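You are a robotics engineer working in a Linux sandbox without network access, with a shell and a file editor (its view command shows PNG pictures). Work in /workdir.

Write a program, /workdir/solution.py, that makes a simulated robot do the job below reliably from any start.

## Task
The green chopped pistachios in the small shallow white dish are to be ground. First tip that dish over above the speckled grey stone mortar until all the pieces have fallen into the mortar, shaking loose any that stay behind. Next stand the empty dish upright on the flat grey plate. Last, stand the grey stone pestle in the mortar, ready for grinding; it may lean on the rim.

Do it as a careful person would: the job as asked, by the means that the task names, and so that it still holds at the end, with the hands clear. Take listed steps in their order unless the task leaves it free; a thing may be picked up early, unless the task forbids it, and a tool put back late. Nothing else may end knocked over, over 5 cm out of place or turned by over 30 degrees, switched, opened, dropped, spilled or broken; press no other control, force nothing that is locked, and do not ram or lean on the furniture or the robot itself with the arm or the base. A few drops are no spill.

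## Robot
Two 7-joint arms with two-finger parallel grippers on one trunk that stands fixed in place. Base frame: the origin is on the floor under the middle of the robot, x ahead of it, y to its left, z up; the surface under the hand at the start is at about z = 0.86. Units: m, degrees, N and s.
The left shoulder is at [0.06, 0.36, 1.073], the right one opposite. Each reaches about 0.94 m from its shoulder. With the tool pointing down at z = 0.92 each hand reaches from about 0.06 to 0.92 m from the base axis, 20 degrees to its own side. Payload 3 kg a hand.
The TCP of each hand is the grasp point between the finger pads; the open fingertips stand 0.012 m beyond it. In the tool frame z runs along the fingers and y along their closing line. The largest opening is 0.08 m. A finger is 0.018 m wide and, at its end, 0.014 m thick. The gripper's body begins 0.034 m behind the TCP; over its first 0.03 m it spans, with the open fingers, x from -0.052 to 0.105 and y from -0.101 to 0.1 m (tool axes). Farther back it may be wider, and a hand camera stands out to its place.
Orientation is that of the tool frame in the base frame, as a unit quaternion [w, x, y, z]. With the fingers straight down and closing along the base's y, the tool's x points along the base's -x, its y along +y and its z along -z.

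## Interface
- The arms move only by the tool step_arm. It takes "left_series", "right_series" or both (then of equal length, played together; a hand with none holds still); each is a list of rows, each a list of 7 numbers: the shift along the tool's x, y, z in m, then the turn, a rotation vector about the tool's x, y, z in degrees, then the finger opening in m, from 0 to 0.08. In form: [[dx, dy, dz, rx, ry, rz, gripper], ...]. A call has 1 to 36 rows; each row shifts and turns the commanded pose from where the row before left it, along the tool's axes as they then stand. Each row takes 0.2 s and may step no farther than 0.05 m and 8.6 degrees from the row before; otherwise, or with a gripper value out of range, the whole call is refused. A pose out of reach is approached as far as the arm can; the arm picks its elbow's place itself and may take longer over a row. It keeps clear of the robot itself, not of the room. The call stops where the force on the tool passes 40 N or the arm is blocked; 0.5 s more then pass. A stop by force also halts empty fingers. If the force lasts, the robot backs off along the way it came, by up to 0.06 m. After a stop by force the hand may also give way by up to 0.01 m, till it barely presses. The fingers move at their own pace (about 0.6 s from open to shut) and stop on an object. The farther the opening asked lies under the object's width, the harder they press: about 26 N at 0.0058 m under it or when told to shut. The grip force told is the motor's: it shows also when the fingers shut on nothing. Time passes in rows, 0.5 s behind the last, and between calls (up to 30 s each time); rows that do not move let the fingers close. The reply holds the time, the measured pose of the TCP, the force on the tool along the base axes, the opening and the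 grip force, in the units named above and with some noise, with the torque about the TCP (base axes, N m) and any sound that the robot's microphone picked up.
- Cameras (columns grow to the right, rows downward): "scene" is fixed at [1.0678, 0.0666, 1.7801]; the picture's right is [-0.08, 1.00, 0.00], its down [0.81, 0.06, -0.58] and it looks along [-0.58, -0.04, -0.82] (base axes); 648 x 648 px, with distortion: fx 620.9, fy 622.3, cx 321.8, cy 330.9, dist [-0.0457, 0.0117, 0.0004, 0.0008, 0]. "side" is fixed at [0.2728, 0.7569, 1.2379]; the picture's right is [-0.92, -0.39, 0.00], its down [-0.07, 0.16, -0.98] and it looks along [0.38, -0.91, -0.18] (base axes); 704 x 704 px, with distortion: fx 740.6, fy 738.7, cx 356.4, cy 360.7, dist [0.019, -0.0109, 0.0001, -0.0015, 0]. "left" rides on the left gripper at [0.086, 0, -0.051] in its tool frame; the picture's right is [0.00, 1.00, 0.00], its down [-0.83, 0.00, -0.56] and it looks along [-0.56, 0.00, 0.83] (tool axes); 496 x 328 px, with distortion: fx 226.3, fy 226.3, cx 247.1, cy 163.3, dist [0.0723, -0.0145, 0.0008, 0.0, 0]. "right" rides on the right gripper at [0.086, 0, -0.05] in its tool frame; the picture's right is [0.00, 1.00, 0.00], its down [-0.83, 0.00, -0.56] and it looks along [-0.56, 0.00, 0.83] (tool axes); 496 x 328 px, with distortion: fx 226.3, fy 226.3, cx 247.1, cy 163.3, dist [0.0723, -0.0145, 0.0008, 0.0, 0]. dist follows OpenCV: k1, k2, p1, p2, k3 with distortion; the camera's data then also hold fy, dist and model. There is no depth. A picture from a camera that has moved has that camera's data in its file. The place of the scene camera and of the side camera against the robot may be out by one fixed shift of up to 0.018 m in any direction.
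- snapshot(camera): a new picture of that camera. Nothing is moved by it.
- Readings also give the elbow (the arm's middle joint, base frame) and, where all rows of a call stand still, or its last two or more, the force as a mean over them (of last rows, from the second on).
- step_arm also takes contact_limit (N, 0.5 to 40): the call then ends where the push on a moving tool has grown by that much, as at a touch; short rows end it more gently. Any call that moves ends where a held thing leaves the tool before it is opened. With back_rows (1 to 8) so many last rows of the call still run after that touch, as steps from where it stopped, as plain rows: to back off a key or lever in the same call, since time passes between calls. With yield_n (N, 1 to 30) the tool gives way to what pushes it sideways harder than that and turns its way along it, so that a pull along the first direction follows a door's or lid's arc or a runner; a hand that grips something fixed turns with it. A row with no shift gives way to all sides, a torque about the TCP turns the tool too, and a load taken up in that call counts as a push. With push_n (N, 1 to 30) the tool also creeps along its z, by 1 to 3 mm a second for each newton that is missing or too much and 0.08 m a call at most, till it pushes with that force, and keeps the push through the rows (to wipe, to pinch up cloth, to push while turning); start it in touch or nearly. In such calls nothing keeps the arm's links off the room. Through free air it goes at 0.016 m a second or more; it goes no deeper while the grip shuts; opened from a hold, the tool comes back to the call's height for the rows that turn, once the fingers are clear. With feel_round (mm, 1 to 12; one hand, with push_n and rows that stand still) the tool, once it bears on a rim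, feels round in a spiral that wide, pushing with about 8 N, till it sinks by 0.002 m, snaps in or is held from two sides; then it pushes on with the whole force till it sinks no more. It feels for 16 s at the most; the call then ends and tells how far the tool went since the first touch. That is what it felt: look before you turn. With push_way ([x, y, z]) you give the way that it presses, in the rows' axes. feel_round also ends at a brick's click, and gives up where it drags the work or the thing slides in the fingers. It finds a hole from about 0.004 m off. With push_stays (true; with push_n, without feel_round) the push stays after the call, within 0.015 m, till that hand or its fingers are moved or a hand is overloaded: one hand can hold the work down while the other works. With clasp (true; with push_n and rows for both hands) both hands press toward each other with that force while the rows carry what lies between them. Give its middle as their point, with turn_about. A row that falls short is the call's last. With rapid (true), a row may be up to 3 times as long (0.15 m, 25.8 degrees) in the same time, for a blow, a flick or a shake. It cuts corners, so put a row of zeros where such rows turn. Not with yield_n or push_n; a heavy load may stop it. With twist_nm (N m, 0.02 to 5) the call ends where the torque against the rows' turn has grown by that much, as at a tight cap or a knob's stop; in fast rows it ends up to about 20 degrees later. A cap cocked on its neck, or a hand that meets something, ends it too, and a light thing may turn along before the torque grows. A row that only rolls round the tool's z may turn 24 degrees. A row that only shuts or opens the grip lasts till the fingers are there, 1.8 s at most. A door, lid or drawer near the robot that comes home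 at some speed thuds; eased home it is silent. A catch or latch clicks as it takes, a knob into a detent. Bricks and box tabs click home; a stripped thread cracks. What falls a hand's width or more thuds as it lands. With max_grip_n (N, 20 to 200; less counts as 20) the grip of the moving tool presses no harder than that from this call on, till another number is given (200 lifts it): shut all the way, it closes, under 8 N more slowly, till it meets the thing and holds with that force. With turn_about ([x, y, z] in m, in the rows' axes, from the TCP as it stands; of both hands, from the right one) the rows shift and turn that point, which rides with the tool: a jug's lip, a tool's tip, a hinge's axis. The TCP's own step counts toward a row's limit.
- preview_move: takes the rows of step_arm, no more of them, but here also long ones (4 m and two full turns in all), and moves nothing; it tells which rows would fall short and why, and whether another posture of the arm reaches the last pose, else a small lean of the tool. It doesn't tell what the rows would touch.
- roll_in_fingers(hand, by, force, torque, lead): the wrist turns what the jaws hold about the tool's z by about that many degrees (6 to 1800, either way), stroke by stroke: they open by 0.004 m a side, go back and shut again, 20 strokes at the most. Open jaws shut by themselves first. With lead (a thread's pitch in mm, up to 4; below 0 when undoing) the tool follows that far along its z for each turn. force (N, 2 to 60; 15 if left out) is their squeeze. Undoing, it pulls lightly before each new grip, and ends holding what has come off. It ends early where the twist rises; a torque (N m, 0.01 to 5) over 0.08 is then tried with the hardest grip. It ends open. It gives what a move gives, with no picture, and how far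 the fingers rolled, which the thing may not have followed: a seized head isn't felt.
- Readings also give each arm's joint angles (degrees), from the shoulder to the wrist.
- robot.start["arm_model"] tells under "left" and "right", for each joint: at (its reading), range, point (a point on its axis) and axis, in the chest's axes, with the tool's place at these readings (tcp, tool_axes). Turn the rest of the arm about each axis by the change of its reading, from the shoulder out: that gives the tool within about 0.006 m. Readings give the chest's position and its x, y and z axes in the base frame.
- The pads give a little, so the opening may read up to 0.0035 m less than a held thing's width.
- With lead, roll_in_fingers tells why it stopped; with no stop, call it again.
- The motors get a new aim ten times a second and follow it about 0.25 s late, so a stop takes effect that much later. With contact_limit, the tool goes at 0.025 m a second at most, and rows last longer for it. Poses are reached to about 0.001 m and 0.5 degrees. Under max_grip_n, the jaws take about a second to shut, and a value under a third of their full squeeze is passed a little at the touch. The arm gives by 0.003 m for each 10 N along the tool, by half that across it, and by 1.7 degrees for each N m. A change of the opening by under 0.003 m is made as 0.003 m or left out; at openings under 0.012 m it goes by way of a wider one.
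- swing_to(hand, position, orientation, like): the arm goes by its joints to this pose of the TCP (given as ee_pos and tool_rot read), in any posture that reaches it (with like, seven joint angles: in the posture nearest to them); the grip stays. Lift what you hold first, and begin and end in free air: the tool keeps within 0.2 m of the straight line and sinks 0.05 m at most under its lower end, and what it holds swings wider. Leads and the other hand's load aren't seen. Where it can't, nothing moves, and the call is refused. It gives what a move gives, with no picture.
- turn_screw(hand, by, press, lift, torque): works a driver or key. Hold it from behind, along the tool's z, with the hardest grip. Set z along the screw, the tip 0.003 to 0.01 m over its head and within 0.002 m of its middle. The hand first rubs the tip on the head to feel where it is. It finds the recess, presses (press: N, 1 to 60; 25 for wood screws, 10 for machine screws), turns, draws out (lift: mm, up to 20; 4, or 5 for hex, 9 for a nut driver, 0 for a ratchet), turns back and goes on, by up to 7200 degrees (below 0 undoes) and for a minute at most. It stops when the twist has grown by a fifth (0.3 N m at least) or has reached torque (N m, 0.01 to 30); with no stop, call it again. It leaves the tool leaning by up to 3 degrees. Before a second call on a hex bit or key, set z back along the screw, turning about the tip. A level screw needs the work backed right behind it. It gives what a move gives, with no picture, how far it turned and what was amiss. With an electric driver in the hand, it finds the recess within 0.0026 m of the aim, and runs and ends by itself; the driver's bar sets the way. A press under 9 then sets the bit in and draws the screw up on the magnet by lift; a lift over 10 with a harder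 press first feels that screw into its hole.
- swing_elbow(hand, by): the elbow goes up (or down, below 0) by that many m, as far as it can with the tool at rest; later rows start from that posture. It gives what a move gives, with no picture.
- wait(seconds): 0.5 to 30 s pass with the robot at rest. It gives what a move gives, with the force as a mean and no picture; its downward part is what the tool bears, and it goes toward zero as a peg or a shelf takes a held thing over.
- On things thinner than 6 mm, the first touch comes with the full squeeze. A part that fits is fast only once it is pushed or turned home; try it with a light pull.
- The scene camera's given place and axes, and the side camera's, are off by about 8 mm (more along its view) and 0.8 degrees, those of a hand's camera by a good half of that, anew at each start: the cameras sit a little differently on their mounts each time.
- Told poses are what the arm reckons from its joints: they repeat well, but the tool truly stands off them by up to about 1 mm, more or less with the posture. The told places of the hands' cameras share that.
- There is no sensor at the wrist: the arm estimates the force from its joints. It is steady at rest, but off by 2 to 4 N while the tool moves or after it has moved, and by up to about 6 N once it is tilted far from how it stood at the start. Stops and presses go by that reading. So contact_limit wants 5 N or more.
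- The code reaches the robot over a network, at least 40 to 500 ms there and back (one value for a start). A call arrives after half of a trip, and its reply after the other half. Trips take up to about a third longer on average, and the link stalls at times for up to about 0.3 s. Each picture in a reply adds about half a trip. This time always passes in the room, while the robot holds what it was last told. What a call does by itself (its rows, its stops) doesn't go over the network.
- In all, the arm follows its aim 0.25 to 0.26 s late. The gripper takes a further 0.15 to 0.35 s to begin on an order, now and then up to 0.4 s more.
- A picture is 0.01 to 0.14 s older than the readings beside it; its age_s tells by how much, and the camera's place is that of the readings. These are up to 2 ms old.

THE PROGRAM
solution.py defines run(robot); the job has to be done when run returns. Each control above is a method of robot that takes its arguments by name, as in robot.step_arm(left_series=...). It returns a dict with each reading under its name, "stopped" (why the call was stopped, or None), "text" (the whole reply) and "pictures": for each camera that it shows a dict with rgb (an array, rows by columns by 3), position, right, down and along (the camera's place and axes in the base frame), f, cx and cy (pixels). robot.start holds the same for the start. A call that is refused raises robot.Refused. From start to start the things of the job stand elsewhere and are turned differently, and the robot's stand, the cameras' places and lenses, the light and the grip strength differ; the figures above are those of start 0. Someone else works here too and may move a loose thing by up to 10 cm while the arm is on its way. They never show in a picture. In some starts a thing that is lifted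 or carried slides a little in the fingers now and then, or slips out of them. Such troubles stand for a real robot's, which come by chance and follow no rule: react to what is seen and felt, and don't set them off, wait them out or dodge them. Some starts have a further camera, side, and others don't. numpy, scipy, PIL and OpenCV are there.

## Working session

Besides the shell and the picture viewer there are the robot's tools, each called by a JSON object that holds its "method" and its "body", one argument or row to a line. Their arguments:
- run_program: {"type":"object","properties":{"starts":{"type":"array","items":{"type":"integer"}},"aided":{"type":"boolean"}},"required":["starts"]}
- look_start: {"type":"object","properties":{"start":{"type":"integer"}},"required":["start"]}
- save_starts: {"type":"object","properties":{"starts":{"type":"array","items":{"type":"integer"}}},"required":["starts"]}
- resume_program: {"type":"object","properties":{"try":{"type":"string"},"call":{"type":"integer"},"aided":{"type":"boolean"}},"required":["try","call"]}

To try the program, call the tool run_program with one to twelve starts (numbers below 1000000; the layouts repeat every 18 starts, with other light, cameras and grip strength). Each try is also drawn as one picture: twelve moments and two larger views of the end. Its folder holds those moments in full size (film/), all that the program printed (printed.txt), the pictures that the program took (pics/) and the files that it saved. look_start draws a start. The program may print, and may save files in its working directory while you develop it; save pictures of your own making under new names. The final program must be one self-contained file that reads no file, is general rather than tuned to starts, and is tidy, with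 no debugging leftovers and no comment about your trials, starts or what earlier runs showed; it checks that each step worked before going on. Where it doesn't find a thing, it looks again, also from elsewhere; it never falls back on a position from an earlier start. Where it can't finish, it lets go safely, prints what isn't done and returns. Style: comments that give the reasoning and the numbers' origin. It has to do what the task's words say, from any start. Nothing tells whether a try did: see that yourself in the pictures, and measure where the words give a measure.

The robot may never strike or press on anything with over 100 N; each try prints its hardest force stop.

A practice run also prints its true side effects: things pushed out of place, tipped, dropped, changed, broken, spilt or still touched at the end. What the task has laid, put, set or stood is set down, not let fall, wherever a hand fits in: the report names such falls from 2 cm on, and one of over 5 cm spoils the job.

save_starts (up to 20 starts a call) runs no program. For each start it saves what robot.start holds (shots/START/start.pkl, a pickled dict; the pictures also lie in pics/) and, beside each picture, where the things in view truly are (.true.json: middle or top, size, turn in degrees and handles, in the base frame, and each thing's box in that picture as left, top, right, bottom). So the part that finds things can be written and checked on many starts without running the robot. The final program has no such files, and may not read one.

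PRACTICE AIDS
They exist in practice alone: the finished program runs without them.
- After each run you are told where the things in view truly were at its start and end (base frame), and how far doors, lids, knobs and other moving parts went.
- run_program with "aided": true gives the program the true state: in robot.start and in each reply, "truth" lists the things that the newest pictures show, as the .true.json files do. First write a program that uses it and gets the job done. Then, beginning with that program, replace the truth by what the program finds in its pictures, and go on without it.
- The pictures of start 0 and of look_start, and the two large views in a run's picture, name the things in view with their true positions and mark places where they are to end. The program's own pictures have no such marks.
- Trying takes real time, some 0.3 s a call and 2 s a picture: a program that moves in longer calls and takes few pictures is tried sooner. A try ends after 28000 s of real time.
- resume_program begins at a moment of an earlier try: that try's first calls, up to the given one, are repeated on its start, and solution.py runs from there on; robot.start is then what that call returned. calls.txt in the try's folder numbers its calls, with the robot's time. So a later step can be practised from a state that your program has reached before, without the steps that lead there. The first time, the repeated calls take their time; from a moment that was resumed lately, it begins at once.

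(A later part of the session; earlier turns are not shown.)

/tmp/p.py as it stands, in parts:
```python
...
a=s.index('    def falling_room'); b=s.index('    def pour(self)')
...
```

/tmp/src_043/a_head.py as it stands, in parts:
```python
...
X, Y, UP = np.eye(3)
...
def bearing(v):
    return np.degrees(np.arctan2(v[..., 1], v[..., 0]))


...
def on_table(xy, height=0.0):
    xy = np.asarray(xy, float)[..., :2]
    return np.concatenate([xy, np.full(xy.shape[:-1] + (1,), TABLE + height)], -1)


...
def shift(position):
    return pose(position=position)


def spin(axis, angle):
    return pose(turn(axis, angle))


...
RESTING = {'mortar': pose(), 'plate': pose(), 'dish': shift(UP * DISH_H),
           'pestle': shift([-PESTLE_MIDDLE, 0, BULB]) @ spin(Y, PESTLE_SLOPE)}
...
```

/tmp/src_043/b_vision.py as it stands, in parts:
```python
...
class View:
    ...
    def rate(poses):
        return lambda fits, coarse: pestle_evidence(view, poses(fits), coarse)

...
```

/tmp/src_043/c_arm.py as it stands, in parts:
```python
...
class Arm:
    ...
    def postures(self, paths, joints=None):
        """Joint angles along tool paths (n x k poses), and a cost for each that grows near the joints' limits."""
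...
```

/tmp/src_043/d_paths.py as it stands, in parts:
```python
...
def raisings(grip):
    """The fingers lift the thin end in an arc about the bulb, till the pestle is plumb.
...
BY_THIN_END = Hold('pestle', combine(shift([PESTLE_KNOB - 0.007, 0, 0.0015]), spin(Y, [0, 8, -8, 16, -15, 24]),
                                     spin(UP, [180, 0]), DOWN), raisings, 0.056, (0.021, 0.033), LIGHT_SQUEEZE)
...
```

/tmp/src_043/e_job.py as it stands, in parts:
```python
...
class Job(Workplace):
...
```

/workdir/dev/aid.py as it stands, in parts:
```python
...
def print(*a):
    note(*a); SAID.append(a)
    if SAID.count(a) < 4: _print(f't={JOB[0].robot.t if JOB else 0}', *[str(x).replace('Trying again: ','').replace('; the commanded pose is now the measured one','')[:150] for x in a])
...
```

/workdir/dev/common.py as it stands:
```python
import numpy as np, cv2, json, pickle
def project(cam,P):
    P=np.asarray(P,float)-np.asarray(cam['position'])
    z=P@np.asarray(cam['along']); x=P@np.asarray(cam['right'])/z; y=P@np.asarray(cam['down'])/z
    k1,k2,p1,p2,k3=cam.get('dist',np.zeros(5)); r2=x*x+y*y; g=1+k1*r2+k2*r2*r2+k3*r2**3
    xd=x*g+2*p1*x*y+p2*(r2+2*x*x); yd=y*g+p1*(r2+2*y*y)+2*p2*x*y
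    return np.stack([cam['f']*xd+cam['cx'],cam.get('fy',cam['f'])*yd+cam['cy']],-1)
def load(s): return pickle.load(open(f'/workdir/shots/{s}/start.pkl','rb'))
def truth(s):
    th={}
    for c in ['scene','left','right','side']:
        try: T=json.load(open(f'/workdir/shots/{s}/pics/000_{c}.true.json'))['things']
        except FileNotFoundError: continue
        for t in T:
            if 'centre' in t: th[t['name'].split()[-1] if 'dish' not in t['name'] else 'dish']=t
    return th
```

```bash
cd /workdir; cat src/c_arm.py; sed -n 136,216p src/b_vision.py; sed -n 278,299p src/b_vision.py; cat dev/fake.py
```

```text
# ---------------------------------------------------------------- the arms

# The hand as balls (x, y, z, radius) in the tool frame, from the gripper's data and the arm's looks.
FINGER = np.array([(0, 0.007, 0.003, 0.010), (0, 0.009, -0.010, 0.011), (0, 0.018, -0.026, 0.012)])
FINGERS = 2 * len(FINGER)
HAND = np.array([(0, y, -0.066, 0.033) for y in (-0.072, -0.036, 0, 0.036, 0.072)]
                + [(0, -0.086, -0.050, 0.017), (0, 0.086, -0.050, 0.017), (-0.034, 0, -0.054, 0.024),
                   (0.090, 0, -0.059, 0.026), (0.050, 0, -0.080, 0.016),                      # camera and its stalk
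                   (0, 0, -0.130, 0.070), (0, 0, -0.190, 0.055), (0, 0, -0.250, 0.052)])      # wrist
# The forearm: (share of the way from wrist to elbow, offset toward the robot's middle, radius).
FOREARM = np.array([(0, -0.005, 0.055), (0, 0.075, 0.058), (0.22, 0.080, 0.045), (0.45, 0.045, 0.065),
                    (0.70, 0, 0.070), (1, 0, 0.100)])

CAMERA, WRIST = np.array([0.086, 0, -0.051]), np.array([0, 0, -0.21])
SIGHT_ANGLE = -28                               # about the tool's y: the middle of the view that the fingers leave free
SIGHT = turn(Y, SIGHT_ANGLE) @ UP
EASY_REACH = 0.74                               # from shoulder to wrist; the arm is straight at 0.80
DOWN = pose(np.diag([-1.0, 1.0, -1.0]))         # the tool pointing straight down
OPEN = 0.08
BRISK, STEADY, GENTLE, FEELING = (0.04, 7.5), (0.02, 6), (0.006, 3), (0.003, 3)     # paces: m and degrees a row of 0.2 s
LIGHT_SQUEEZE, FULL_SQUEEZE = 20, 200           # N; the least and the greatest limit that the grip takes
TOUCH = 7                                       # N; the force reading is off by up to 4 N while the arm moves


class Trouble(Exception):
    """A step did not go as planned.  It is tried again from what can then be seen."""


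class BadGrip(Trouble):
    """What is held has to be put down and taken anew."""


class OutOfReach(BadGrip):
    """No arm can get there as things stand."""


class Failure(Exception):
    """The job cannot be finished."""


class Arm:
    """One arm: a model of it to plan with, and its moves."""

    def __init__(self, robot, side):
        self.robot, self.side = robot, side
        model = robot.start['arm_model'][side]
        chest = pose(np.transpose(robot.start['chest axes']), robot.start['chest position'])
        self.axes = unit(model['axis'] @ chest[:3, :3].T)
        self.points = carried(chest, np.array(model['point']))
        self.tool = chest @ pose(Rotation.from_matrix(np.transpose(model['tool_axes'])).as_matrix(), model['tcp'])
        self.zero = np.array(model['at'])
        self.low, self.high = np.array(model['range']).T
        # The arm is stretched where joint 4 reads 26, and the wrist loses a freedom where joint 6 reads 0.
        self.low[[3, 5]] = 27, 6
        self.shoulder = self.points[0]
        self.inward = -np.sign(self.shoulder[1])
        self.note(robot.start)
        self.aim = self.pose                    # rows count from the commanded pose, not the measured one
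        self.opening = min(self.width, OPEN)
        self.rest = self.pose
        self.aside = shift(self.shoulder + [0.32, -0.12 * self.inward, 0.15]) @ DOWN
        self.camera_shift = np.zeros(3)

    def note(self, reply):
        quaternion = np.roll(reply[self.side + '_tool_rot'], -1)
        self.pose = pose(Rotation.from_quat(quaternion).as_matrix(), reply[self.side + '_ee_pos'])
        self.joints = np.array(reply[self.side + '_joint angles'])
        self.width = reply[self.side + '_width']

    def links(self, joints):
        """How each link has moved since the start, for joint angles (..., 7)."""
        rotations = turn(self.axes, joints - self.zero)
        steps = pose(rotations, self.points - (rotations @ self.points[..., None])[..., 0])
        return np.stack(list(itertools.accumulate(np.moveaxis(steps, -3, 0), np.matmul)), -3)

    def solve(self, goals, joints, rounds):
        """Joint angles for tool poses by damped least squares, and how far each misses (0.2 m count as 1 rad).

        Joint 3 stays, and so the elbow stays up; the real arm, which may also swing its elbow, can do no less.
        """
        for _ in range(rounds):
            links = self.links(joints)
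            tool = links[:, -1] @ self.tool
            miss = np.hstack([(goals - tool)[:, :3, 3], 0.2 * np.radians(rotation_vector(goals @ inv(tool)))])
            axes = (links[..., :3, :3] @ self.axes[..., None])[..., 0]
            levers = tool[:, None, :3, 3] - carried(links, self.points[:, None])[..., 0, :]
            effect = np.concatenate([np.cross(axes, levers), 0.2 * axes], -1)
            effect[:, 2] = 0
            step = np.degrees(effect @ np.linalg.solve(np.swapaxes(effect, 1, 2) @ effect + 1e-4 * np.eye(6), miss[..., None]))[..., 0]
            joints = joints + step / np.maximum(np.abs(step).max(1, keepdims=True) / 25, 1)
            joints[:, :6] = np.clip(joints[:, :6], self.low[:6], self.high[:6])
        return joints, norm(miss, axis=1)

    def postures(self, paths, joints=None):
        """Joint angles along tool paths (n x k poses), and a cost for each that grows near the joints' limits."""
        if joints is None:
            joints = np.tile(self.zero * [1, 1, 0, 1, 0, 1, 1], (len(paths), 1))
            seed = self.links(joints[:1])[0, -1] @ self.tool
            joints[:, 6] += twist(inv(seed) @ paths[:, 0]) * np.sign(self.axes[6] @ self.tool[:3, 2])
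            joints, _ = self.solve(paths[:, 0], joints, 10)
            middle = (self.low[6] + self.high[6]) / 2
            joints[:, 6] = (joints[:, 6] - middle + 180) % 360 - 180 + middle
        else:
            joints = np.tile(joints, (len(paths), 1))
        postures, costs = [], np.zeros(len(paths))
        for goals in np.swapaxes(paths, 0, 1):
            joints, miss = self.solve(goals, joints, 7)
            margin = np.minimum(joints - self.low, self.high - joints).min(1)
            costs = np.maximum(costs, np.where((miss > 0.001) | (margin < 0), np.inf, np.exp(-margin.clip(0) / 15) + 3 * np.exp(-margin.clip(0) / 8)))
            postures.append(joints)
        return np.stack(postures, 1), costs

    def balls(self, joints, opening):
        """The hand and forearm as centres (..., m, 3) and radii (m); the fingers come first."""
        finger = FINGER + [0, opening / 2, 0, 0]
        hand = np.concatenate([finger, finger * [1, -1, 1, 1], HAND])
        links = self.links(joints)
        elbow = carried(links[..., 3, :, :], self.points[3:4])
        wrist = carried(links[..., 4, :, :], self.points[5:6])
        inward = links[..., 4, None, :3, :3] @ self.axes[5] * self.inward
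        forearm = wrist + FOREARM[:, :1] * (elbow - wrist) + FOREARM[:, 1:2] * inward
        return (np.concatenate([carried(links[..., 6, :, :] @ self.tool, hand[:, :3]), forearm], -2),
                np.concatenate([hand[:, 3], FOREARM[:, 2]]))

    def body(self):
        """The balls as the arm now stands; the measured pose takes the model's error out."""
        centres, radii = self.balls(self.joints, self.width)
        return carried(self.pose @ inv(self.links(self.joints)[-1] @ self.tool), centres), radii

    def raised(self, place, height):
        """A pose brought up to a height, and as much nearer as eases an arm that is close to being stretched."""
        rise = UP * max(height - place[2, 3], 0)
        wrist = carried(place, WRIST[None])[0] - self.shoulder
        level = np.sqrt(max(norm(wrist) - 0.012, EASY_REACH) ** 2 - (wrist + rise)[2] ** 2)
        return shift(rise - unit(wrist * [1, 1, 0]) * max(norm(wrist[:2]) - level, 0)) @ place

    def ways_to(self, goal, height):
        """Two ways to a pose at no less than a height, which turn about the vertical in either sense."""
        start, end = self.raised(self.aim, height), self.raised(goal, height)
        fractions = np.linspace(0, 1, 10)
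        short = twist(end @ inv(start))
        ways = []
        for angle in (short, short - np.copysign(360, short)):
            way = between(start, pose(turn(UP, -angle) @ end[:3, :3], end[:3, 3]), fractions)
            way[:, :3, :3] = turn(UP, angle * fractions) @ way[:, :3, :3]
            ways.append(way)
        return np.array(ways)

    def rows(self, poses):
        steps = inv(np.concatenate([[self.aim], poses[:-1]])) @ poses
        return {self.side + '_series': np.column_stack([steps[:, :3, 3], rotation_vector(steps), np.full(len(steps), self.opening)]).tolist()}

    def reaches(self, poses):
        """The robot's own word on a path."""
        try:
            return 'fall short' not in self.robot.preview_move(**self.rows(poses))['text']
        except self.robot.Refused:
            return False

    def play(self, poses, **options):
        """One row for each pose; gives the reason if the arm did not get through them."""
        try:
            reply = self.robot.step_arm(**self.rows(poses), **options)
        except self.robot.Refused as refusal:
            return str(refusal)
        self.note(reply)
        # Poses are reached to about 0.001 m and 0.5 degrees; a greater miss means that the aim is not known.
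        miss = max(norm((self.pose - poses[-1])[:3, 3]) / 0.0015, norm(rotation_vector(inv(self.pose) @ poses[-1])))
        self.aim = poses[-1] if miss < 1 and not reply['stopped'] else self.pose
        return reply['stopped'] or ('it fell short' if miss > 5 else None)

    def move(self, keys, pace, **options):
        """Go through key poses in straight lines; gives the reason if the arm was stopped."""
        poses = []
        for start, end in itertools.pairwise([self.aim, *np.reshape(keys, (-1, 4, 4))]):
            rows = max(norm((end - start)[:3, 3]) / pace[0], norm(rotation_vector(inv(start) @ end)) / pace[1])
            count = int(np.ceil(rows - 1e-3))
            poses += list(between(start, end, np.arange(1, count + 1) / count)) if count else []
        for first in range(0, len(poses), 36):
            stopped = self.play(np.array(poses[first:first + 36]), **options)
            if stopped:
                return stopped
        return None

    def go(self, keys, pace, **options):
        stopped = self.move(keys, pace, **options)
        if stopped:
            raise Trouble(f'the {self.side} arm stopped: {stopped}')

    def grip(self, opening, **options):
        self.opening = opening
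        self.play(self.aim[None], **options)

    def swing_home(self):
        """Back to the pose and posture of the start, from high enough for the swing to sink and stray."""
        if np.abs(self.aim - self.rest).max() < 0.02:
            return
        self.move(self.raised(self.aim, 1.16), STEADY)
        if self.pose[2, 3] > 1.12:
            start = self.robot.start
            with contextlib.suppress(self.robot.Refused):
                self.note(self.robot.swing_to(hand=self.side, position=start[self.side + '_ee_pos'],
                                              orientation=start[self.side + '_tool_rot'], like=self.zero.tolist()))
                self.aim = self.pose
def climb(score, guess, step, rounds):
    """Maximise score(candidates, coarseness) on ever finer lattices; coarseness halves from 1."""
    guess, step = np.array(guess, float), np.array(step, float)
    offsets = lattice(*[range(-2, 3) if len(guess) <= 3 else range(-1, 2)] * len(guess))
    offsets = offsets[np.argsort(np.abs(offsets).sum(1), kind='stable')]      # a tie stays put
    for coarse in 0.5 ** np.arange(rounds):
        for _ in range(4):
            candidates = guess + offsets * step * coarse
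            values = score(candidates, coarse)
            guess = candidates[values.argmax()]
            if np.abs(offsets[values.argmax()]).max() < np.abs(offsets).max():
                break
    return guess, values.max()


def search(score, candidates, step, rounds, tries=3, spacing=0.04):
    """Climb from the best few candidates that lie apart; gives the best fit and its score."""
    values = np.concatenate([score(part, 1.0) for part in np.array_split(candidates, len(candidates) // 2000 + 1)])
    fits = []
    for _ in range(tries):
        best = candidates[values.argmax()]
        fits.append(climb(score, best, step, rounds))
        values[apart(candidates, best) < spacing] = -np.inf
    return max(fits, key=lambda fit: fit[1])


def places(step, near=None, within=0.13):
    """Lattice of (x, y) over the whole table, or round a place as far as a thing may have been moved."""
    if near is None:
        return lattice(*[np.arange(low, high, step) for low, high in AREA])
    span = np.arange(-within, within + step / 2, step)
    return np.asarray(near)[:2] + lattice(span, span)


def across(view, points, normals, width, *maps):
    """Each map's values a width (at least 1.3 pixels) inside and outside an outline."""
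    reach = normals * np.maximum(width, 1.3 * view.pixel(points))
    inner, outer = view.sample(points - reach, *maps), view.sample(points + reach, *maps)
    return [inner[0] & outer[0]] + inner[1:] + outer[1:]


def step_across(view, points, normals, width, image):
    """The sharp part of the rise in brightness outward; the even slope of a soft shadow cancels."""
    seen, inner, outer = across(view, points, normals, width, image)
    seen_far, far_inner, far_outer = across(view, points, 2.5 * normals, width, image)
    return seen & seen_far, (outer - inner) - (far_outer - far_inner) / 2.5


def circle(view, centres, axes, radius, count):
    """Points of circles, with their outward normals as the camera sees them."""
    first = unit(np.cross(axes, [0.6, 0.8, 0.01]))[..., None, :]
    second = np.cross(axes[..., None, :], first)
    angle = np.linspace(0, 2 * np.pi, count, endpoint=False)[:, None]
    spokes = np.cos(angle) * first + np.sin(angle) * second
    points = centres[:, None] + radius * spokes
    normals = unit(np.cross(points - view.eye, np.cross(axes[..., None, :], spokes)))
    return points, normals * np.sign(dot(normals, spokes))


def stone_score(view, points, normals, core, width):
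    """How well speckled stone fills an outline, with bright marble round it."""
    seen, stone, light = view.sample(core, view.stone, view.even)
    filled = view.share(stone, seen)
    shade = np.sum(light * seen, 1, keepdims=True) / np.maximum(seen.sum(1, keepdims=True), 1)
    seen, stone, grey, light = view.sample(points + normals * (width + 4 * view.pixel(points)), view.stone, view.grey, view.even)
    free = view.share((1 - stone) * grey * ramp(light - shade, -0.3, 0.1), seen)
    return filled * free


def stone_evidence(view, points, normals, core, width):
    """Signs for an outline less signs against it, so that nothing is gained by sliding it into or out of view.

    The speckle tells the stone from its shadow; the sharp edge helps where a far camera blurs the speckle away.
    """
    seen, inner, outer = across(view, points + 0.0025 * normals, 2 * normals, width, view.speckle)
    signs = seen * ((inner - outer) / (inner + outer + 0.01) - 0.3)
    seen, rise = step_across(view, points, normals, width, view.even)
    signs += 0.6 * seen * np.tanh(rise / 0.12)
    seen, stone = view.sample(core, view.stone)
    return signs.mean(1) + np.mean(seen * (stone - 0.5), 1) + 0.5 * stone_score(view, points, normals, core, width)

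def pestle_outline(view, poses):
    """Points and normals of the pestle's outline, and points inside it."""
    balls = carried(poses, np.outer(PESTLE_BALLS[:, 0], X))
    side = unit(np.cross(poses[:, None, :3, 0], balls - view.eye))
    lengthwise = unit(np.cross(balls - view.eye, side))
    angle = np.radians(np.linspace(-65, 65, 7))[:, None]
    thick_cap = np.sin(angle) * side[:, :1] - np.cos(angle) * lengthwise[:, :1]
    thin_cap = np.sin(angle) * side[:, -1:] + np.cos(angle) * lengthwise[:, -1:]
    normals = np.concatenate([side, -side, thick_cap, thin_cap], 1)
    ball = list(range(len(PESTLE_BALLS))) * 2 + [0] * len(angle) + [-1] * len(angle)
    spokes = normals * PESTLE_BALLS[ball, 1:]
    return balls[:, ball] + spokes, normals, balls[:, ball] + 0.45 * spokes


def pestle_evidence(view, poses, coarse):
    return stone_evidence(view, *pestle_outline(view, poses), 0.003 * coarse)


def pestle_score(view, poses):
    return stone_score(view, *pestle_outline(view, poses), 0.002) / 0.7


"""kinematic stand-in for the robot, to exercise the planner offline"""
import sys,os,time; sys.path.insert(0,'dev'); from common import load,truth
src=open('solution.py').read(); G={}; exec(compile(src,'solution.py','exec'),G); globals().update(G); os.makedirs('/tmp/fake',exist_ok=True)
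class Fake:
    class Refused(Exception): pass
    def __init__(s,n,moves={}):
        s.start=load(n); s.T=truth(n)
        for k,d in moves.items():
            s.T[k]['centre']=list(np.add(s.T[k]['centre'],d))
            if k=='pestle': s.T[k]['handles']=[list(np.add(s.T[k]['handles'][0],d))]
        s.start['truth']=list(s.T.values()); s.arm={h:Arm(s,h) for h in('left','right')}; s.t=0; s.held=None
    def run(s,k,do):
        h='left' if 'left_series' in k else 'right'; a=s.arm[h]; p=a.pose; q=a.joints[None]; short=False
        for r in k[h+'_series']:
            if do: assert norm(r[:3])<.0501 and norm(r[3:6])<8.61,r
            p=p@pose(Rotation.from_rotvec(r[3:6],degrees=True).as_matrix(),r[:3]); q,m=a.solve(p[None],q,10); short|=m[0]>.002
        if not do: return {'text':'fall short' if short else 'ok'}
        a.pose=p; a.joints=q[0]; s.t+=.5+.2*len(k[h+'_series']); w=r[6]
        if w==0 and not s.held:
            n=min(('dish','pestle'),key=lambda n:apart(s.T[n]['centre'],p[:3,3])); s.held=(h,n,inv(p)@true_pose(n,s.T))
        elif s.held and s.held[0]==h:
            j=G['JOB'][0]; n=s.held[1]
            if w>0: s.held=None
            else:
                P=p@j.in_hand
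                if n=='dish': s.T[n]=dict(s.T[n],centre=list(P[:3,3]-P[:3,2]*.0145))
                else:
                    s.T[n]=dict(s.T[n],centre=list(P[:3,3]+P[:3,0]*PESTLE_MIDDLE),handles=[list(P[:3,3]+P[:3,0]*.09)])
        if w==0: w={'dish':.0045,'pestle':.027}[s.held[1]]
        return {'t':round(s.t,1),'text':'','stopped':None,h+'_ee_pos':np.round(p[:3,3],3).tolist(),h+'_tool_rot':np.roll(Rotation.from_matrix(p[:3,:3]).as_quat(),1),h+'_joint angles':q[0].round().tolist(),h+'_width':w,h+'_grip_force':0,h+'_force':0,'truth':list(s.T.values())}
    def step_arm(s,**k): return s.run(k,True)
    def swing_to(s,hand,position,orientation,like):
        a=s.arm[hand]; a.pose=a.rest; a.joints=np.array(like); s.t+=4; h=hand
        return {'t':round(s.t,1),'text':'','stopped':None,h+'_ee_pos':list(position),h+'_tool_rot':list(orientation),h+'_joint angles':like,h+'_width':.05,'truth':list(s.T.values())}
    def preview_move(s,**k): return s.run(k,False)
    def snapshot(s,camera): return {'pictures':s.start['pictures']}
if __name__=='__main__':
    import io,contextlib
    for n in map(int,sys.argv[2:]):
        f=Fake(n); t=time.time(); b=io.StringIO(); cwd=os.getcwd(); os.chdir('/tmp/fake')
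        try:
            with contextlib.redirect_stdout(b): run(f)
        finally:
            os.chdir(cwd); L=b.getvalue().split('\n')
            print('==',n,f'cpu {time.time()-t:.1f} sim {f.t:.0f}',[c for c in G['CALLS'] if c[:5] in('slide','no sl')]); print('\n'.join(l for l in L if l and (sys.argv[1]=='v' or l[0]!=' ' or 'preview' in l)))
```

```bash
cd /workdir; cat dev/aid.py; cat dev/e8.py; cat dev/tr.sh; cat dev/rp.py; ls runs | tail -12
```

```text
# ======== development wrapper: truth in place of sight, with a log
import pickle, time, sys
TRUTH = {}; LOG = []; JOB = []; CALLS = []
USE_TRUTH = USE_TRUTH_FLAG
def _take(rep):
    for t in rep.get('truth', []) or []:
        if 'centre' in t:
            n = 'dish' if t['name'].startswith('dish') else t['name'].split()[-1]
            if n in RESTING: TRUTH[n] = t
    return rep
def true_pose(name, T=None):
    t = (T or TRUTH)[name]; c = np.array(t['centre'])
    if name == 'dish': return shift(c + UP * 0.0145)
    if name == 'pestle':
        a = unit(np.array(t['handles'][0]) - c); az = bearing(a)
        R = turn(UP, az) @ turn(Y, PESTLE_SLOPE - t['tilt'] if a[2] > .2 else PESTLE_SLOPE)
        if a[2] > .2: R = turn(UP, az) @ turn(Y, -np.degrees(np.arcsin(a[2])) - 2)
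        return pose(R, c - R[:, 0] * PESTLE_MIDDLE)
    return shift(on_table(c))
CENTRE = {'dish': UP * -0.0145, 'pestle': X * PESTLE_MIDDLE, 'mortar': UP * 0.045, 'plate': UP * 0.01}
def _err(name, p): return np.round(1000 * (carried(p, CENTRE[name][None])[0] - TRUTH[name]['centre']), 1) if name in TRUTH else ''
def _tag():
    f = sys._getframe(2); tag = []
    while f.f_code.co_name not in ('run', 'work') and f.f_back:
        if f.f_code.co_name not in ('play', 'move', 'go', '<listcomp>', '<genexpr>', 'views'): tag.append(f.f_code.co_name)
        f = f.f_back
    return '<'.join(tag)
def note(*a): CALLS.append(' '.join(map(str, a)))
class Proxy:
    def __init__(s, r): s.r = r; s.start = _take(r.start); s.Refused = r.Refused; s.t = 0
    def step_arm(s, **k):
        rep = _take(s.r.step_arm(**k)); h = 'left' if 'left_series' in k else 'right'; s.t = rep['t']; extra = ''
        if JOB and JOB[0].held in TRUTH and JOB[0].holder.side == h:
            j = JOB[0]; P = pose(Rotation.from_quat(np.roll(rep[h + '_tool_rot'], -1)).as_matrix(), rep[h + '_ee_pos'])
            extra = f'held err={_err(j.held, P @ j.in_hand)} tilt={TRUTH[j.held]["tilt"]}'
        if 'pestle' in TRUTH and 'mortar' in TRUTH and apart(TRUTH['pestle']['centre'], TRUTH['mortar']['centre']) < .06:
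            c, m, hd = (np.array(v) for v in (TRUTH['pestle']['centre'], TRUTH['mortar']['centre'], TRUTH['pestle']['handles'][0]))
            extra += f' PES r={1e3 * apart(c, m):.0f} z={1e3 * (c[2] - TABLE):.0f} az={bearing(c - m):.0f} ln={angle_between(hd - c, UP):.0f} lz={bearing(hd - c):.0f}'
        note(f"t={rep['t']} {h[0]} {_tag()} n={len(k[h+'_series'])} p={rep[h+'_ee_pos']} w={rep[h+'_width']} G={rep[h+'_grip_force']} F={rep[h+'_force']} q={np.round(rep[h+'_joint angles']).astype(int)} {extra} {rep['stopped'] and rep['stopped'][:90] or ''}", [l for l in rep['text'].split('\n') if 'sound' in l or 'heard' in l] or '')
        return rep
    def swing_to(s, **k):
        try: rep = _take(s.r.swing_to(**k))
        except s.Refused as e: note('swing refused', e); print('swing refused', e); raise
        s.t = rep['t']; note(f"t={rep['t']} swing {k['hand']} {rep['stopped']}"); return rep
    def preview_move(s, **k):
        rep = s.r.preview_move(**k)
        if 'short' in rep['text']: note('  preview', rep['text'][:200])
        return rep
    def snapshot(s, **k): return _take(s.r.snapshot(**k))
    def __getattr__(s, n): return getattr(s.r, n)
_view = Workplace.view
def view(self, arm, picture=None):
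    picture = picture or self.robot.snapshot(camera=arm.side)['pictures'][arm.side]
    v = _view(self, arm, picture); JOB[:] = [self]
    v.number = len(LOG)
    LOG.append(dict(tag=_tag(), side=arm.side, picture=picture, clear=v.clear.copy(), shift=arm.camera_shift, tool=arm.pose, width=arm.width, truth=dict(TRUTH), t=self.robot.t, calls=[]))
    return v
Workplace.view = view
def _state(j): return dict(at=dict(j.at), held=j.held, holder_pose=j.holder and j.holder.pose, in_hand=j.in_hand, as_taken=j.as_taken, poured=j.tipped, pestle_put_in=j.pestle_raised)
_find = Workplace.find
def find(self, name, view, near):
    t0 = time.process_time()
    out = ((true_pose(name), 1.0) if name in TRUTH else (np.eye(4), 0.)) if USE_TRUTH else _find(self, name, view, near)
    note(f'    find {name} #{view.number} {LOG[view.number]["side"]} q={out[1]:.2f} err={_err(name, out[0])} p={np.round(out[0][:3,3],3)} cpu={time.process_time()-t0:.1f}')
    LOG[view.number]['calls'].append(('find', name, near, _state(self), out))
    return out
Workplace.find = find
def _held(name, real):
    def fit(view, tool, as_taken):
        t0 = time.process_time(); out = (real(view, tool, as_taken), 1.0)
        if USE_TRUTH and name == 'dish': out = (shift((inv(tool) @ shift(TRUTH[name]['centre']))[:3, 3] - carried(as_taken, CENTRE[name][None])[0]) @ as_taken, 1.0)
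        elif USE_TRUTH:
            t = TRUTH[name]; c = (inv(tool) @ shift(t['centre']))[:3, 3]; x = unit((carried(as_taken, X[None] * PESTLE_KNOB)[0] - c) * [1, 0, 1]); y = as_taken[:3, 1]
            out = (pose(np.c_[x, y, np.cross(x, y)], c * [1, 0, 1] - x * PESTLE_MIDDLE), 1.0)
        note(f'    held {name} #{view.number} q={out[1]:.2f} err={_err(name, tool @ out[0])} moved={np.round(1000 * (out[0] - as_taken)[:3, 3], 1)} cpu={time.process_time()-t0:.1f}')
        LOG[view.number]['calls'].append(('held', name, None, _state(JOB[0]), out))
        return out[0]
    return fit
fit_held_dish = _held('dish', fit_held_dish); fit_held_pestle = _held('pestle', fit_held_pestle)
_green_area = green_area
def green_area(view, dish):
    out = _green_area(view, dish); note(f'    pieces #{view.number} {out:.2f}')
    LOG[view.number]['calls'].append(('pieces', 'dish', dish, _state(JOB[0]), out))
    return out
if DROP_FLAG:
    _cs = Job.check_swing
    def check_swing(self):
        _cs(self)
        if not hasattr(self, 'dropped'):
            self.dropped = True; a = self.holder
            if DROP_FLAG > 1: a.move(a.raised(a.aim, a.aim[2, 3] + DROP_FLAG / 100), STEADY)
            a.grip(0.05); a.move(a.raised(a.aim, a.aim[2, 3] + .05), STEADY); a.grip(0.0); raise Trouble('test drop')
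    Job.check_swing = check_swing
_print = print
SAID = []
def print(*a):
    note(*a); SAID.append(a)
    if SAID.count(a) < 4: _print(f't={JOB[0].robot.t if JOB else 0}', *[str(x).replace('Trying again: ','').replace('; the commanded pose is now the measured one','')[:150] for x in a])
_run = run
def run(robot):
    TRUTH.clear(); LOG.clear(); CALLS.clear(); JOB.clear(); SAID.clear()
    try: _run(Proxy(robot))
    finally:
        pickle.dump(LOG, open('log.pkl', 'wb')); open('trace.txt', 'w').write('\n'.join(CALLS) + '\n')
        if JOB: pickle.dump((JOB[0].low_clutter, JOB[0].tall_clutter, JOB[0].inland), open('maps.pkl', 'wb'))
        if 'pestle' in TRUTH: _print('pestle lean', round(np.degrees(np.arccos(np.clip((TRUTH['pestle']['centre'][2] - .9035) / .0565, -1, 1)))), 'radial', round(1000 * apart(TRUTH['pestle']['centre'], TRUTH['mortar']['centre'])))
_sp = Job.slide_pestle
def slide_pestle(self, gain):
    a = self.at['pestle']; c0 = self.raising_costs(a[None])[0]; edge = lambda p: cell_values(self.inland, carried(p, np.outer([-0.09, 0.14], X))).min()
    try: _sp(self, gain)
    except OutOfReach: note(f'no slide: cost {c0:.1f} edge {edge(a):.3f}'); raise
    b = self.at['pestle']; note(f'slide gain {gain}: cost {c0:.1f} -> {self.raising_costs(b[None])[0]:.1f} edge {edge(a):.3f} -> {edge(b):.3f}')
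Job.slide_pestle = slide_pestle
exec(open('dev/rp.py').read())
r='runs/043_start83'; L=pickle.load(open(r+'/log.pkl','rb')); low,tall,inland=pickle.load(open(r+'/maps.pkl','rb'))
class R: start=load(11)
j=Job(R); j.low_clutter,j.tall_clutter,j.inland=low,tall,inland
np.set_printoptions(precision=1,suppress=True,linewidth=150)
for i in (21,27,31,35,39):
    c=L[i]['calls'][0]; j.at=dict(c[3]['at']); j.at['pestle']=c[4][0]; a=j.arms[0]
    print(i,round(bearing(c[4][0][:3,0])),j.rate(a,j.at['pestle']@np.concatenate([raisings(g) for g in BY_THIN_END.grips]),.056,'pestle'))
print(np.array([[j.outlook(a,'pestle',swung(g),'mortar',standings()) for g in BY_THIN_END.grips] for a in j.arms]))
im=np.zeros(low.shape+(3,),np.uint8); im[inland>0]=90; im[inland>.08]=140; im[low==0]=(200,60,60); im=cv2.resize(im,None,fx=3,fy=3,interpolation=0)
px=lambda p:tuple(int(x) for x in ((p[:2]-CELLS[0,0,:2])/CELL*3)[::-1])
last=None
for e in L:
    if 'pestle' in e['truth']:
        p=true_pose('pestle',e['truth'])
        if p[2,0]<.3 and (last is None or moved('pestle',p,last)>.02):
            last=p; a,b=carried(p,np.outer([0,.13],X)); cv2.line(im,px(a),px(b),(255,255,0),2); cv2.circle(im,px(a),8,(255,255,0),-1)
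for n,rad in(('mortar',.065),('plate',.1)): cv2.circle(im,px(np.array(L[0]['truth'][n]['centre'])),int(rad/CELL*3),(0,0,255),2)
ims=[]
for i in (45,46,67):
    e=L[i]; v=mkview(e); c=e['calls'][0]; ims.append(crop(v,model('pestle',v,c[4][0]),S=im.shape[0],pad=.8))
    T=true_pose('pestle',e['truth']); P=c[4][0]; F=P@shift(X*2*PESTLE_MIDDLE)@spin(UP,180); print(i,pestle_evidence(v,np.array([P,T]),1/8)*100)
cv2.imwrite('pics/a.png',np.hstack([im]+ims[:2])[...,::-1])
#!/bin/bash
# tr.sh RUN from to : trace between two times, shortened
awk -v a=$2 -v b=$3 '/^t=/{t=substr($1,3)+0} t>=a&&t<=b' runs/$1/trace.txt | sed -E 's/ q=\[[^]]*\]//; s/ cpu=[0-9.]+//; s/ +/ /g; s/stand_pestle/sp/g; s/stand_dish/sd/g' | grep -v "${4:-XXXX}" | cut -c1-210
"""replay of logged vision calls"""
import sys,os,time,pickle,glob,types; sys.path.insert(0,'dev')
from common import load,truth
for f in sorted(glob.glob('src/*.py')): exec(compile(open(f).read(),f,'exec'))
RUNS=[r for p in os.environ.get('RUNS','015 016 024 S_').split() for r in sorted(glob.glob(f'runs/{p}*')) if os.path.exists(r+'/log.pkl')]
CENTRE={'dish':UP*-0.0145,'pestle':X*PESTLE_MIDDLE,'mortar':UP*0.045,'plate':UP*0.01}
def mkview(e):
    v=View(e['picture'],e['tool'][:3,:3]@e['shift']); v.clear=e['clear'].copy(); return v
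_wo=View.without
def wo(self,*a):
    v=_wo(self,*a); self.child=v; return v
View.without=wo
def wp(st):
    w=Workplace.__new__(Workplace); w.at=dict(st['at']); w.hold=st['held'] and types.SimpleNamespace(name=st['held'])
    w.holder=st['held'] and types.SimpleNamespace(pose=st['holder_pose']); w.in_hand=st['in_hand']; w.as_taken=st['as_taken']; w.tipped=st['poured']; w.pestle_raised=st['pestle_put_in']; w.low_clutter=np.ones(CELLS.shape[:2]); return w
def calls(kind,name,runs=None):
    for r in runs or RUNS:
        for i,e in enumerate(pickle.load(open(r+'/log.pkl','rb'))):
            for c in e['calls']:
                if c[0]==kind and c[1]==name: yield r[5:].replace('_start','s'),i,e,c
def err(name,p,e): return 1000*(carried(p,CENTRE[name][None])[0]-e['truth'][name]['centre'])
def crop(v,pts,S=300,pad=.7,extra=None,gain=True):
    uv=v.project(pts); ok=(np.abs(uv-v.centre).max(1)<600); u=uv[ok] if ok.any() else np.array([[0,0],[496,328.]]); m=(u.min(0)+u.max(0))/2; h=min(max((u.max(0)-u.min(0)).max()*pad,20),260)
    k=S/(2*h); M=np.array([[k,0,S/2-k*m[0]],[0,k,S/2-k*m[1]]]); rgb=v.rgb.copy()
    cs,_=cv2.findContours(1-v.clear,cv2.RETR_LIST,cv2.CHAIN_APPROX_NONE); rgb=rgb.astype(np.uint8); cv2.drawContours(rgb,cs,-1,(255,0,255),1)
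    im=cv2.warpAffine(rgb,M,(S,S),flags=cv2.INTER_CUBIC)
    for P,col in ((extra,(0,255,255)),(pts,(255,0,0))):
        if P is not None:
            for p in v.project(P)@M[:,:2].T+M[:,2]: cv2.circle(im,tuple(int(round(x)) for x in p.clip(-1e4,1e4)),1,col,-1)
    return im
def model(name,v,p):
    if name=='mortar': return mortar_outline(v,p[None,:2,3],36)[0][0]
    if name=='pestle': return pestle_outline(v,p[None])[0][0]
    return carried(p,heading(np.arange(0.,360,12))*(DISH_R if name=='dish' else PLATE_R)+UP*(name=='plate')*PLATE_H)
def sheet(ims,cols,out='pics/a.png'):
    ims=list(ims)
    while len(ims)%cols: ims.append(ims[0]*0)
    cv2.imwrite(out,np.vstack([np.hstack(ims[i:i+cols]) for i in range(0,len(ims),cols)])[:,:,::-1])
def label(im,t): cv2.putText(im,t,(3,14),0,.42,(0,0,0),3); cv2.putText(im,t,(3,14),0,.42,(255,255,0),1); return im
def true_pose(name, T=None):
    t = (T or TRUTH)[name]; c = np.array(t['centre'])
    if name == 'dish': return shift(c + UP * 0.0145)
    if name == 'pestle':
        a = unit(np.array(t['handles'][0]) - c); az = bearing(a)
        R = turn(UP, az) @ turn(Y, PESTLE_SLOPE - t['tilt'] if a[2] > .2 else PESTLE_SLOPE)
        if a[2] > .2: R = turn(UP, az) @ turn(Y, -np.degrees(np.arcsin(a[2])) - 2)
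        return pose(R, c - R[:, 0] * PESTLE_MIDDLE)
    return shift(on_table(c))
S_start47
S_start48
S_start49
S_start5
S_start50
S_start51
S_start52
S_start53
S_start6
S_start7
S_start8
S_start9
```

```bash
cd /workdir; export OMP_NUM_THREADS=1; cat > dev/e9.py <<'E'
exec(open('dev/rp.py').read())
r='runs/043_start83'; L=pickle.load(open(r+'/log.pkl','rb')); low,tall,inland=pickle.load(open(r+'/maps.pkl','rb'))
class R: start=load(11)
j=Job(R); j.low_clutter,j.tall_clutter,j.inland=low,tall,inland
np.set_printoptions(precision=1,suppress=True,linewidth=150)
P=np.concatenate([raisings(g) for g in BY_THIN_END.grips])
for i in (21,27,31,35,39):
    c=L[i]['calls'][0]; j.at=dict(c[3]['at']); j.at['pestle']=c[4][0]; a=j.arms[0]
    print(i,round(bearing(c[4][0][:3,0])),np.round(c[4][0][:3,3],2).tolist()); print(' take',j.rate(a,j.at['pestle']@P,.056,'pestle')); print(' gone',j.rate(a,j.at['pestle']@P,.056,gone='pestle')); print(' ik  ',a.postures(j.at['pestle']@P)[1])
j.at={'pestle':shift(on_table((.6,.3)))@spin(UP,180)@RESTING['pestle']}; j.low_clutter=j.tall_clutter=np.ones(low.shape)
print(j.rate(a,j.at['pestle']@P,.056,'pestle'));print(j.rate(a,j.at['pestle']@P,.056,gone='pestle'))
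E
python3 dev/e9.py; grep -E "slide|Trying" runs/043_start83/trace.txt | grep -v "^t=" | cut -c1-150
```

```text
21 -39 [0.69, 0.26, 0.88]
 take [inf 1.6 inf inf inf inf inf inf inf inf inf inf]
 gone [inf 0.7 inf inf inf 0.9 inf inf inf 1.1 inf inf]
 ik   [inf 0.2 inf inf inf 0.4 inf inf inf 0.7 inf inf]
27 -64 [0.8, 0.25, 0.88]
 take [inf inf inf inf inf inf inf inf inf inf inf inf]
 gone [inf inf inf inf inf inf inf inf inf 1.2 inf inf]
 ik   [inf inf inf inf inf inf inf inf inf 0.3 inf inf]
31 -64 [0.73, 0.25, 0.88]
 take [inf inf inf inf inf inf inf inf inf inf inf inf]
 gone [inf inf inf inf inf 1.2 inf inf inf 0.9 inf inf]
 ik   [inf 0.1 inf inf inf 0.1 inf inf inf 0.1 inf inf]
35 -64 [0.78, 0.21, 0.88]
 take [inf inf inf inf inf inf inf inf inf inf inf inf]
 gone [inf inf inf inf inf 5.4 inf inf inf 3.4 inf inf]
 ik   [inf inf inf inf inf 1.4 inf inf inf 0.2 inf inf]
39 -64 [0.73, 0.25, 0.88]
 take [inf 2.5 inf inf inf inf inf inf inf inf inf inf]
 gone [inf 1.7 inf inf inf 1.1 inf inf inf 0.8 inf inf]
 ik   [inf 0.1 inf inf inf 0.1 inf inf inf 0.1 inf inf]
[1.3 1.5 2.3 2.4 1.1 inf inf inf 1.3 inf inf inf]
[0.6 0.6 1.7 1.7 0.3 0.3 inf inf 0.3 0.4 inf inf]
slide gain 3: cost 20.2 -> 0.7 edge 0.090 -> 0.097
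no slide: cost 4.5 edge 0.043
Trying again: the pestle is no longer where it was.
slide gain 3: cost 20.3 -> 3.9 edge 0.094 -> 0.062
no slide: cost 7.2 edge 0.026
slide gain -inf: cost 7.2 -> 6.8 edge 0.026 -> 0.022
slide gain -inf: cost 6.8 -> 6.9 edge 0.023 -> 0.061
slide gain -inf: cost 6.3 -> 7.1 edge 0.060 -> 0.018
Trying again: the left arm stopped: stopped in row 36 (left hand): the held thing left the tool; the commanded pose is now the measured one.
Trying again: the grip on the pestle reads 0.0382 m.
Trying again: the grip on the pestle reads 0.0358 m.
Trying again: the grip on the pestle reads 0.0358 m.
Trying again: the grip on the pestle reads 0.0357 m.
Trying again: the grip on the pestle reads 0.0378 m.
Trying again: the pestle is no longer where it was.
Trying again: the left arm stopped: stopped in row 32 (left hand): the held thing left the tool; the commanded pose is now the measured one.
```

```bash
cd /workdir; export OMP_NUM_THREADS=1; awk '/stopped in row 36/{f=1} f' runs/043_start83/trace.txt | grep -E "find pestle|Trying" | cut -c1-120 | head -50; python3 dev/e8.py | tail -3
```

```text
Trying again: the left arm stopped: stopped in row 36 (left hand): the held thing left the tool; the commanded pose is n
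    find pestle #43 left q=1.05 err=[-1.4 -6.4  3.1] p=[0.686 0.36  0.88 ] cpu=0.2
    find pestle #45 left q=1.41 err=[ 0.6 -0.4  3.1] p=[0.693 0.368 0.88 ] cpu=0.2
    find pestle #46 left q=1.13 err=[-2.4 -4.8  3.1] p=[0.683 0.361 0.88 ] cpu=0.2
Trying again: the grip on the pestle reads 0.0382 m.
    find pestle #47 left q=1.41 err=[ 0.6 -0.3  3.1] p=[0.693 0.368 0.88 ] cpu=0.2
    find pestle #49 left q=1.42 err=[-3.4 -2.2  3.1] p=[0.683 0.364 0.88 ] cpu=0.2
    find pestle #50 left q=1.20 err=[ 1.1 -7.7  3.1] p=[0.691 0.36  0.88 ] cpu=0.2
Trying again: the grip on the pestle reads 0.0358 m.
    find pestle #51 left q=1.40 err=[-3.  -1.6  3.1] p=[0.684 0.365 0.88 ] cpu=0.2
    find pestle #53 left q=1.37 err=[-3.  -1.1  3.1] p=[0.684 0.365 0.88 ] cpu=0.2
    find pestle #54 left q=1.11 err=[ 0.5 -8.   3.1] p=[0.69  0.359 0.88 ] cpu=0.2
Trying again: the grip on the pestle reads 0.0358 m.
    find pestle #55 left q=1.43 err=[-2.5 -1.   3.1] p=[0.685 0.366 0.88 ] cpu=0.2
    find pestle #57 left q=1.40 err=[ 1.  -0.9  3.1] p=[0.692 0.367 0.88 ] cpu=0.2
    find pestle #58 left q=1.08 err=[-1.  -8.4  3.1] p=[0.687 0.359 0.88 ] cpu=0.2
Trying again: the grip on the pestle reads 0.0357 m.
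    find pestle #59 left q=1.41 err=[-1.1 -0.3  3.1] p=[0.69  0.368 0.88 ] cpu=0.2
    find pestle #61 left q=1.39 err=[-3.1 -0.8  3.1] p=[0.686 0.367 0.88 ] cpu=0.2
    find pestle #62 left q=1.15 err=[-1.1 -4.7  3.1] p=[0.687 0.363 0.88 ] cpu=0.2
Trying again: the grip on the pestle reads 0.0378 m.
    find pestle #63 left q=1.42 err=[-2.6 -2.2  3.1] p=[0.684 0.365 0.88 ] cpu=0.2
    find pestle #65 left q=1.38 err=[-2.6 -1.7  3.1] p=[0.683 0.365 0.88 ] cpu=0.2
    find pestle #66 left q=1.40 err=[ 1.9 -0.2  3.1] p=[0.721 0.259 0.88 ] cpu=0.2
Trying again: the pestle is no longer where it was.
    find pestle #67 left q=1.15 err=[-1.6  0.3  3.1] p=[0.72 0.26 0.88] cpu=0.2
    find pestle #68 left q=1.29 err=[-3.6  5.2  3.1] p=[0.718 0.265 0.88 ] cpu=0.2
Trying again: the left arm stopped: stopped in row 32 (left hand): the held thing left the tool; the commanded pose is n
    find pestle #69 left q=0.37 err=[ 92.  142.5 919. ] p=[0.807 0.379 0.88 ] cpu=0.2
    find pestle #70 right q=0.00 err=[1.000e-01 4.090e+01 8.601e+02] p=[0.733 0.224 0.88 ] cpu=0.2
    find pestle #69 left q=0.03 err=[ 254. -152.  919.] p=[0.969 0.085 0.88 ] cpu=0.2
    find pestle #70 right q=0.78 err=[360.5 -18.5 860.1] p=[1.062 0.164 0.88 ] cpu=0.4
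    find pestle #71 right q=0.07 err=[-150.9 -100.5  860.1] p=[0.601 0.179 0.88 ] cpu=0.2
    find pestle #71 right q=0.48 err=[365.5 -16.  860.1] p=[1.068 0.166 0.88 ] cpu=0.2
    find pestle #72 left q=0.20 err=[-31.5 152.9 860.1] p=[0.68  0.334 0.88 ] cpu=0.2
    find pestle #72 left q=0.67 err=[383.  -27.5 860.1] p=[1.115 0.156 0.88 ] cpu=0.3
    find pestle #73 left q=0.11 err=[117.1 175.  860.1] p=[0.888 0.416 0.88 ] cpu=0.2
    find pestle #73 left q=0.82 err=[-299.5 -825.   860.1] p=[ 0.382 -0.633  0.88 ] cpu=0.8
    find pestle #74 right q=0.63 err=[364.  -16.  860.1] p=[1.067 0.166 0.88 ] cpu=0.2
    find pestle #75 right q=0.29 err=[369.  -21.  860.1] p=[1.076 0.16  0.88 ] cpu=0.2
    find pestle #76 right q=0.47 err=[361.5 -46.  860.1] p=[1.055 0.139 0.88 ] cpu=0.6
    find pestle #77 left q=0.48 err=[365.  -18.  860.1] p=[1.072 0.163 0.88 ] cpu=0.2
    find pestle #78 right q=0.62 err=[369.5  31.  860.1] p=[1.076 0.212 0.88 ] cpu=0.4
    find pestle #79 right q=0.43 err=[ 241.  -280.   860.1] p=[ 1.012 -0.037  0.88 ] cpu=0.6
45 [76.7 62.7]
46 [67.4 47.1]
67 [132.5 113.2]
```

```bash
cd /workdir; export OMP_NUM_THREADS=1; cat > dev/e9.py <<'E'
exec(open('dev/rp.py').read())
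class R: start=load(11)
j=Job(R)
np.set_printoptions(precision=1,suppress=True,linewidth=150)
P=np.concatenate([raisings(g) for g in BY_THIN_END.grips]); n=np.zeros((3,12),int)
for x in (.55,.65,.75,.85):
  for y in (.05,.2,.35):
    for az in range(0,360,30):
        j.at={'pestle':shift(on_table((x,y)))@spin(UP,az)@RESTING['pestle']}; a=j.arms[0]
        n+=np.isfinite([j.rate(a,j.at['pestle']@P,.056,'pestle'),j.rate(a,j.at['pestle']@P,.056,gone='pestle'),a.postures(j.at['pestle']@P)[1]])
print(n)
E
python3 dev/e9.py
```

```text
[[76 77 74 73 77  0 70 69 76  0 56 58]
 [76 77 74 73 77 82 70 69 76 78 56 58]
 [76 77 74 73 77 82 70 69 76 78 56 58]]
```

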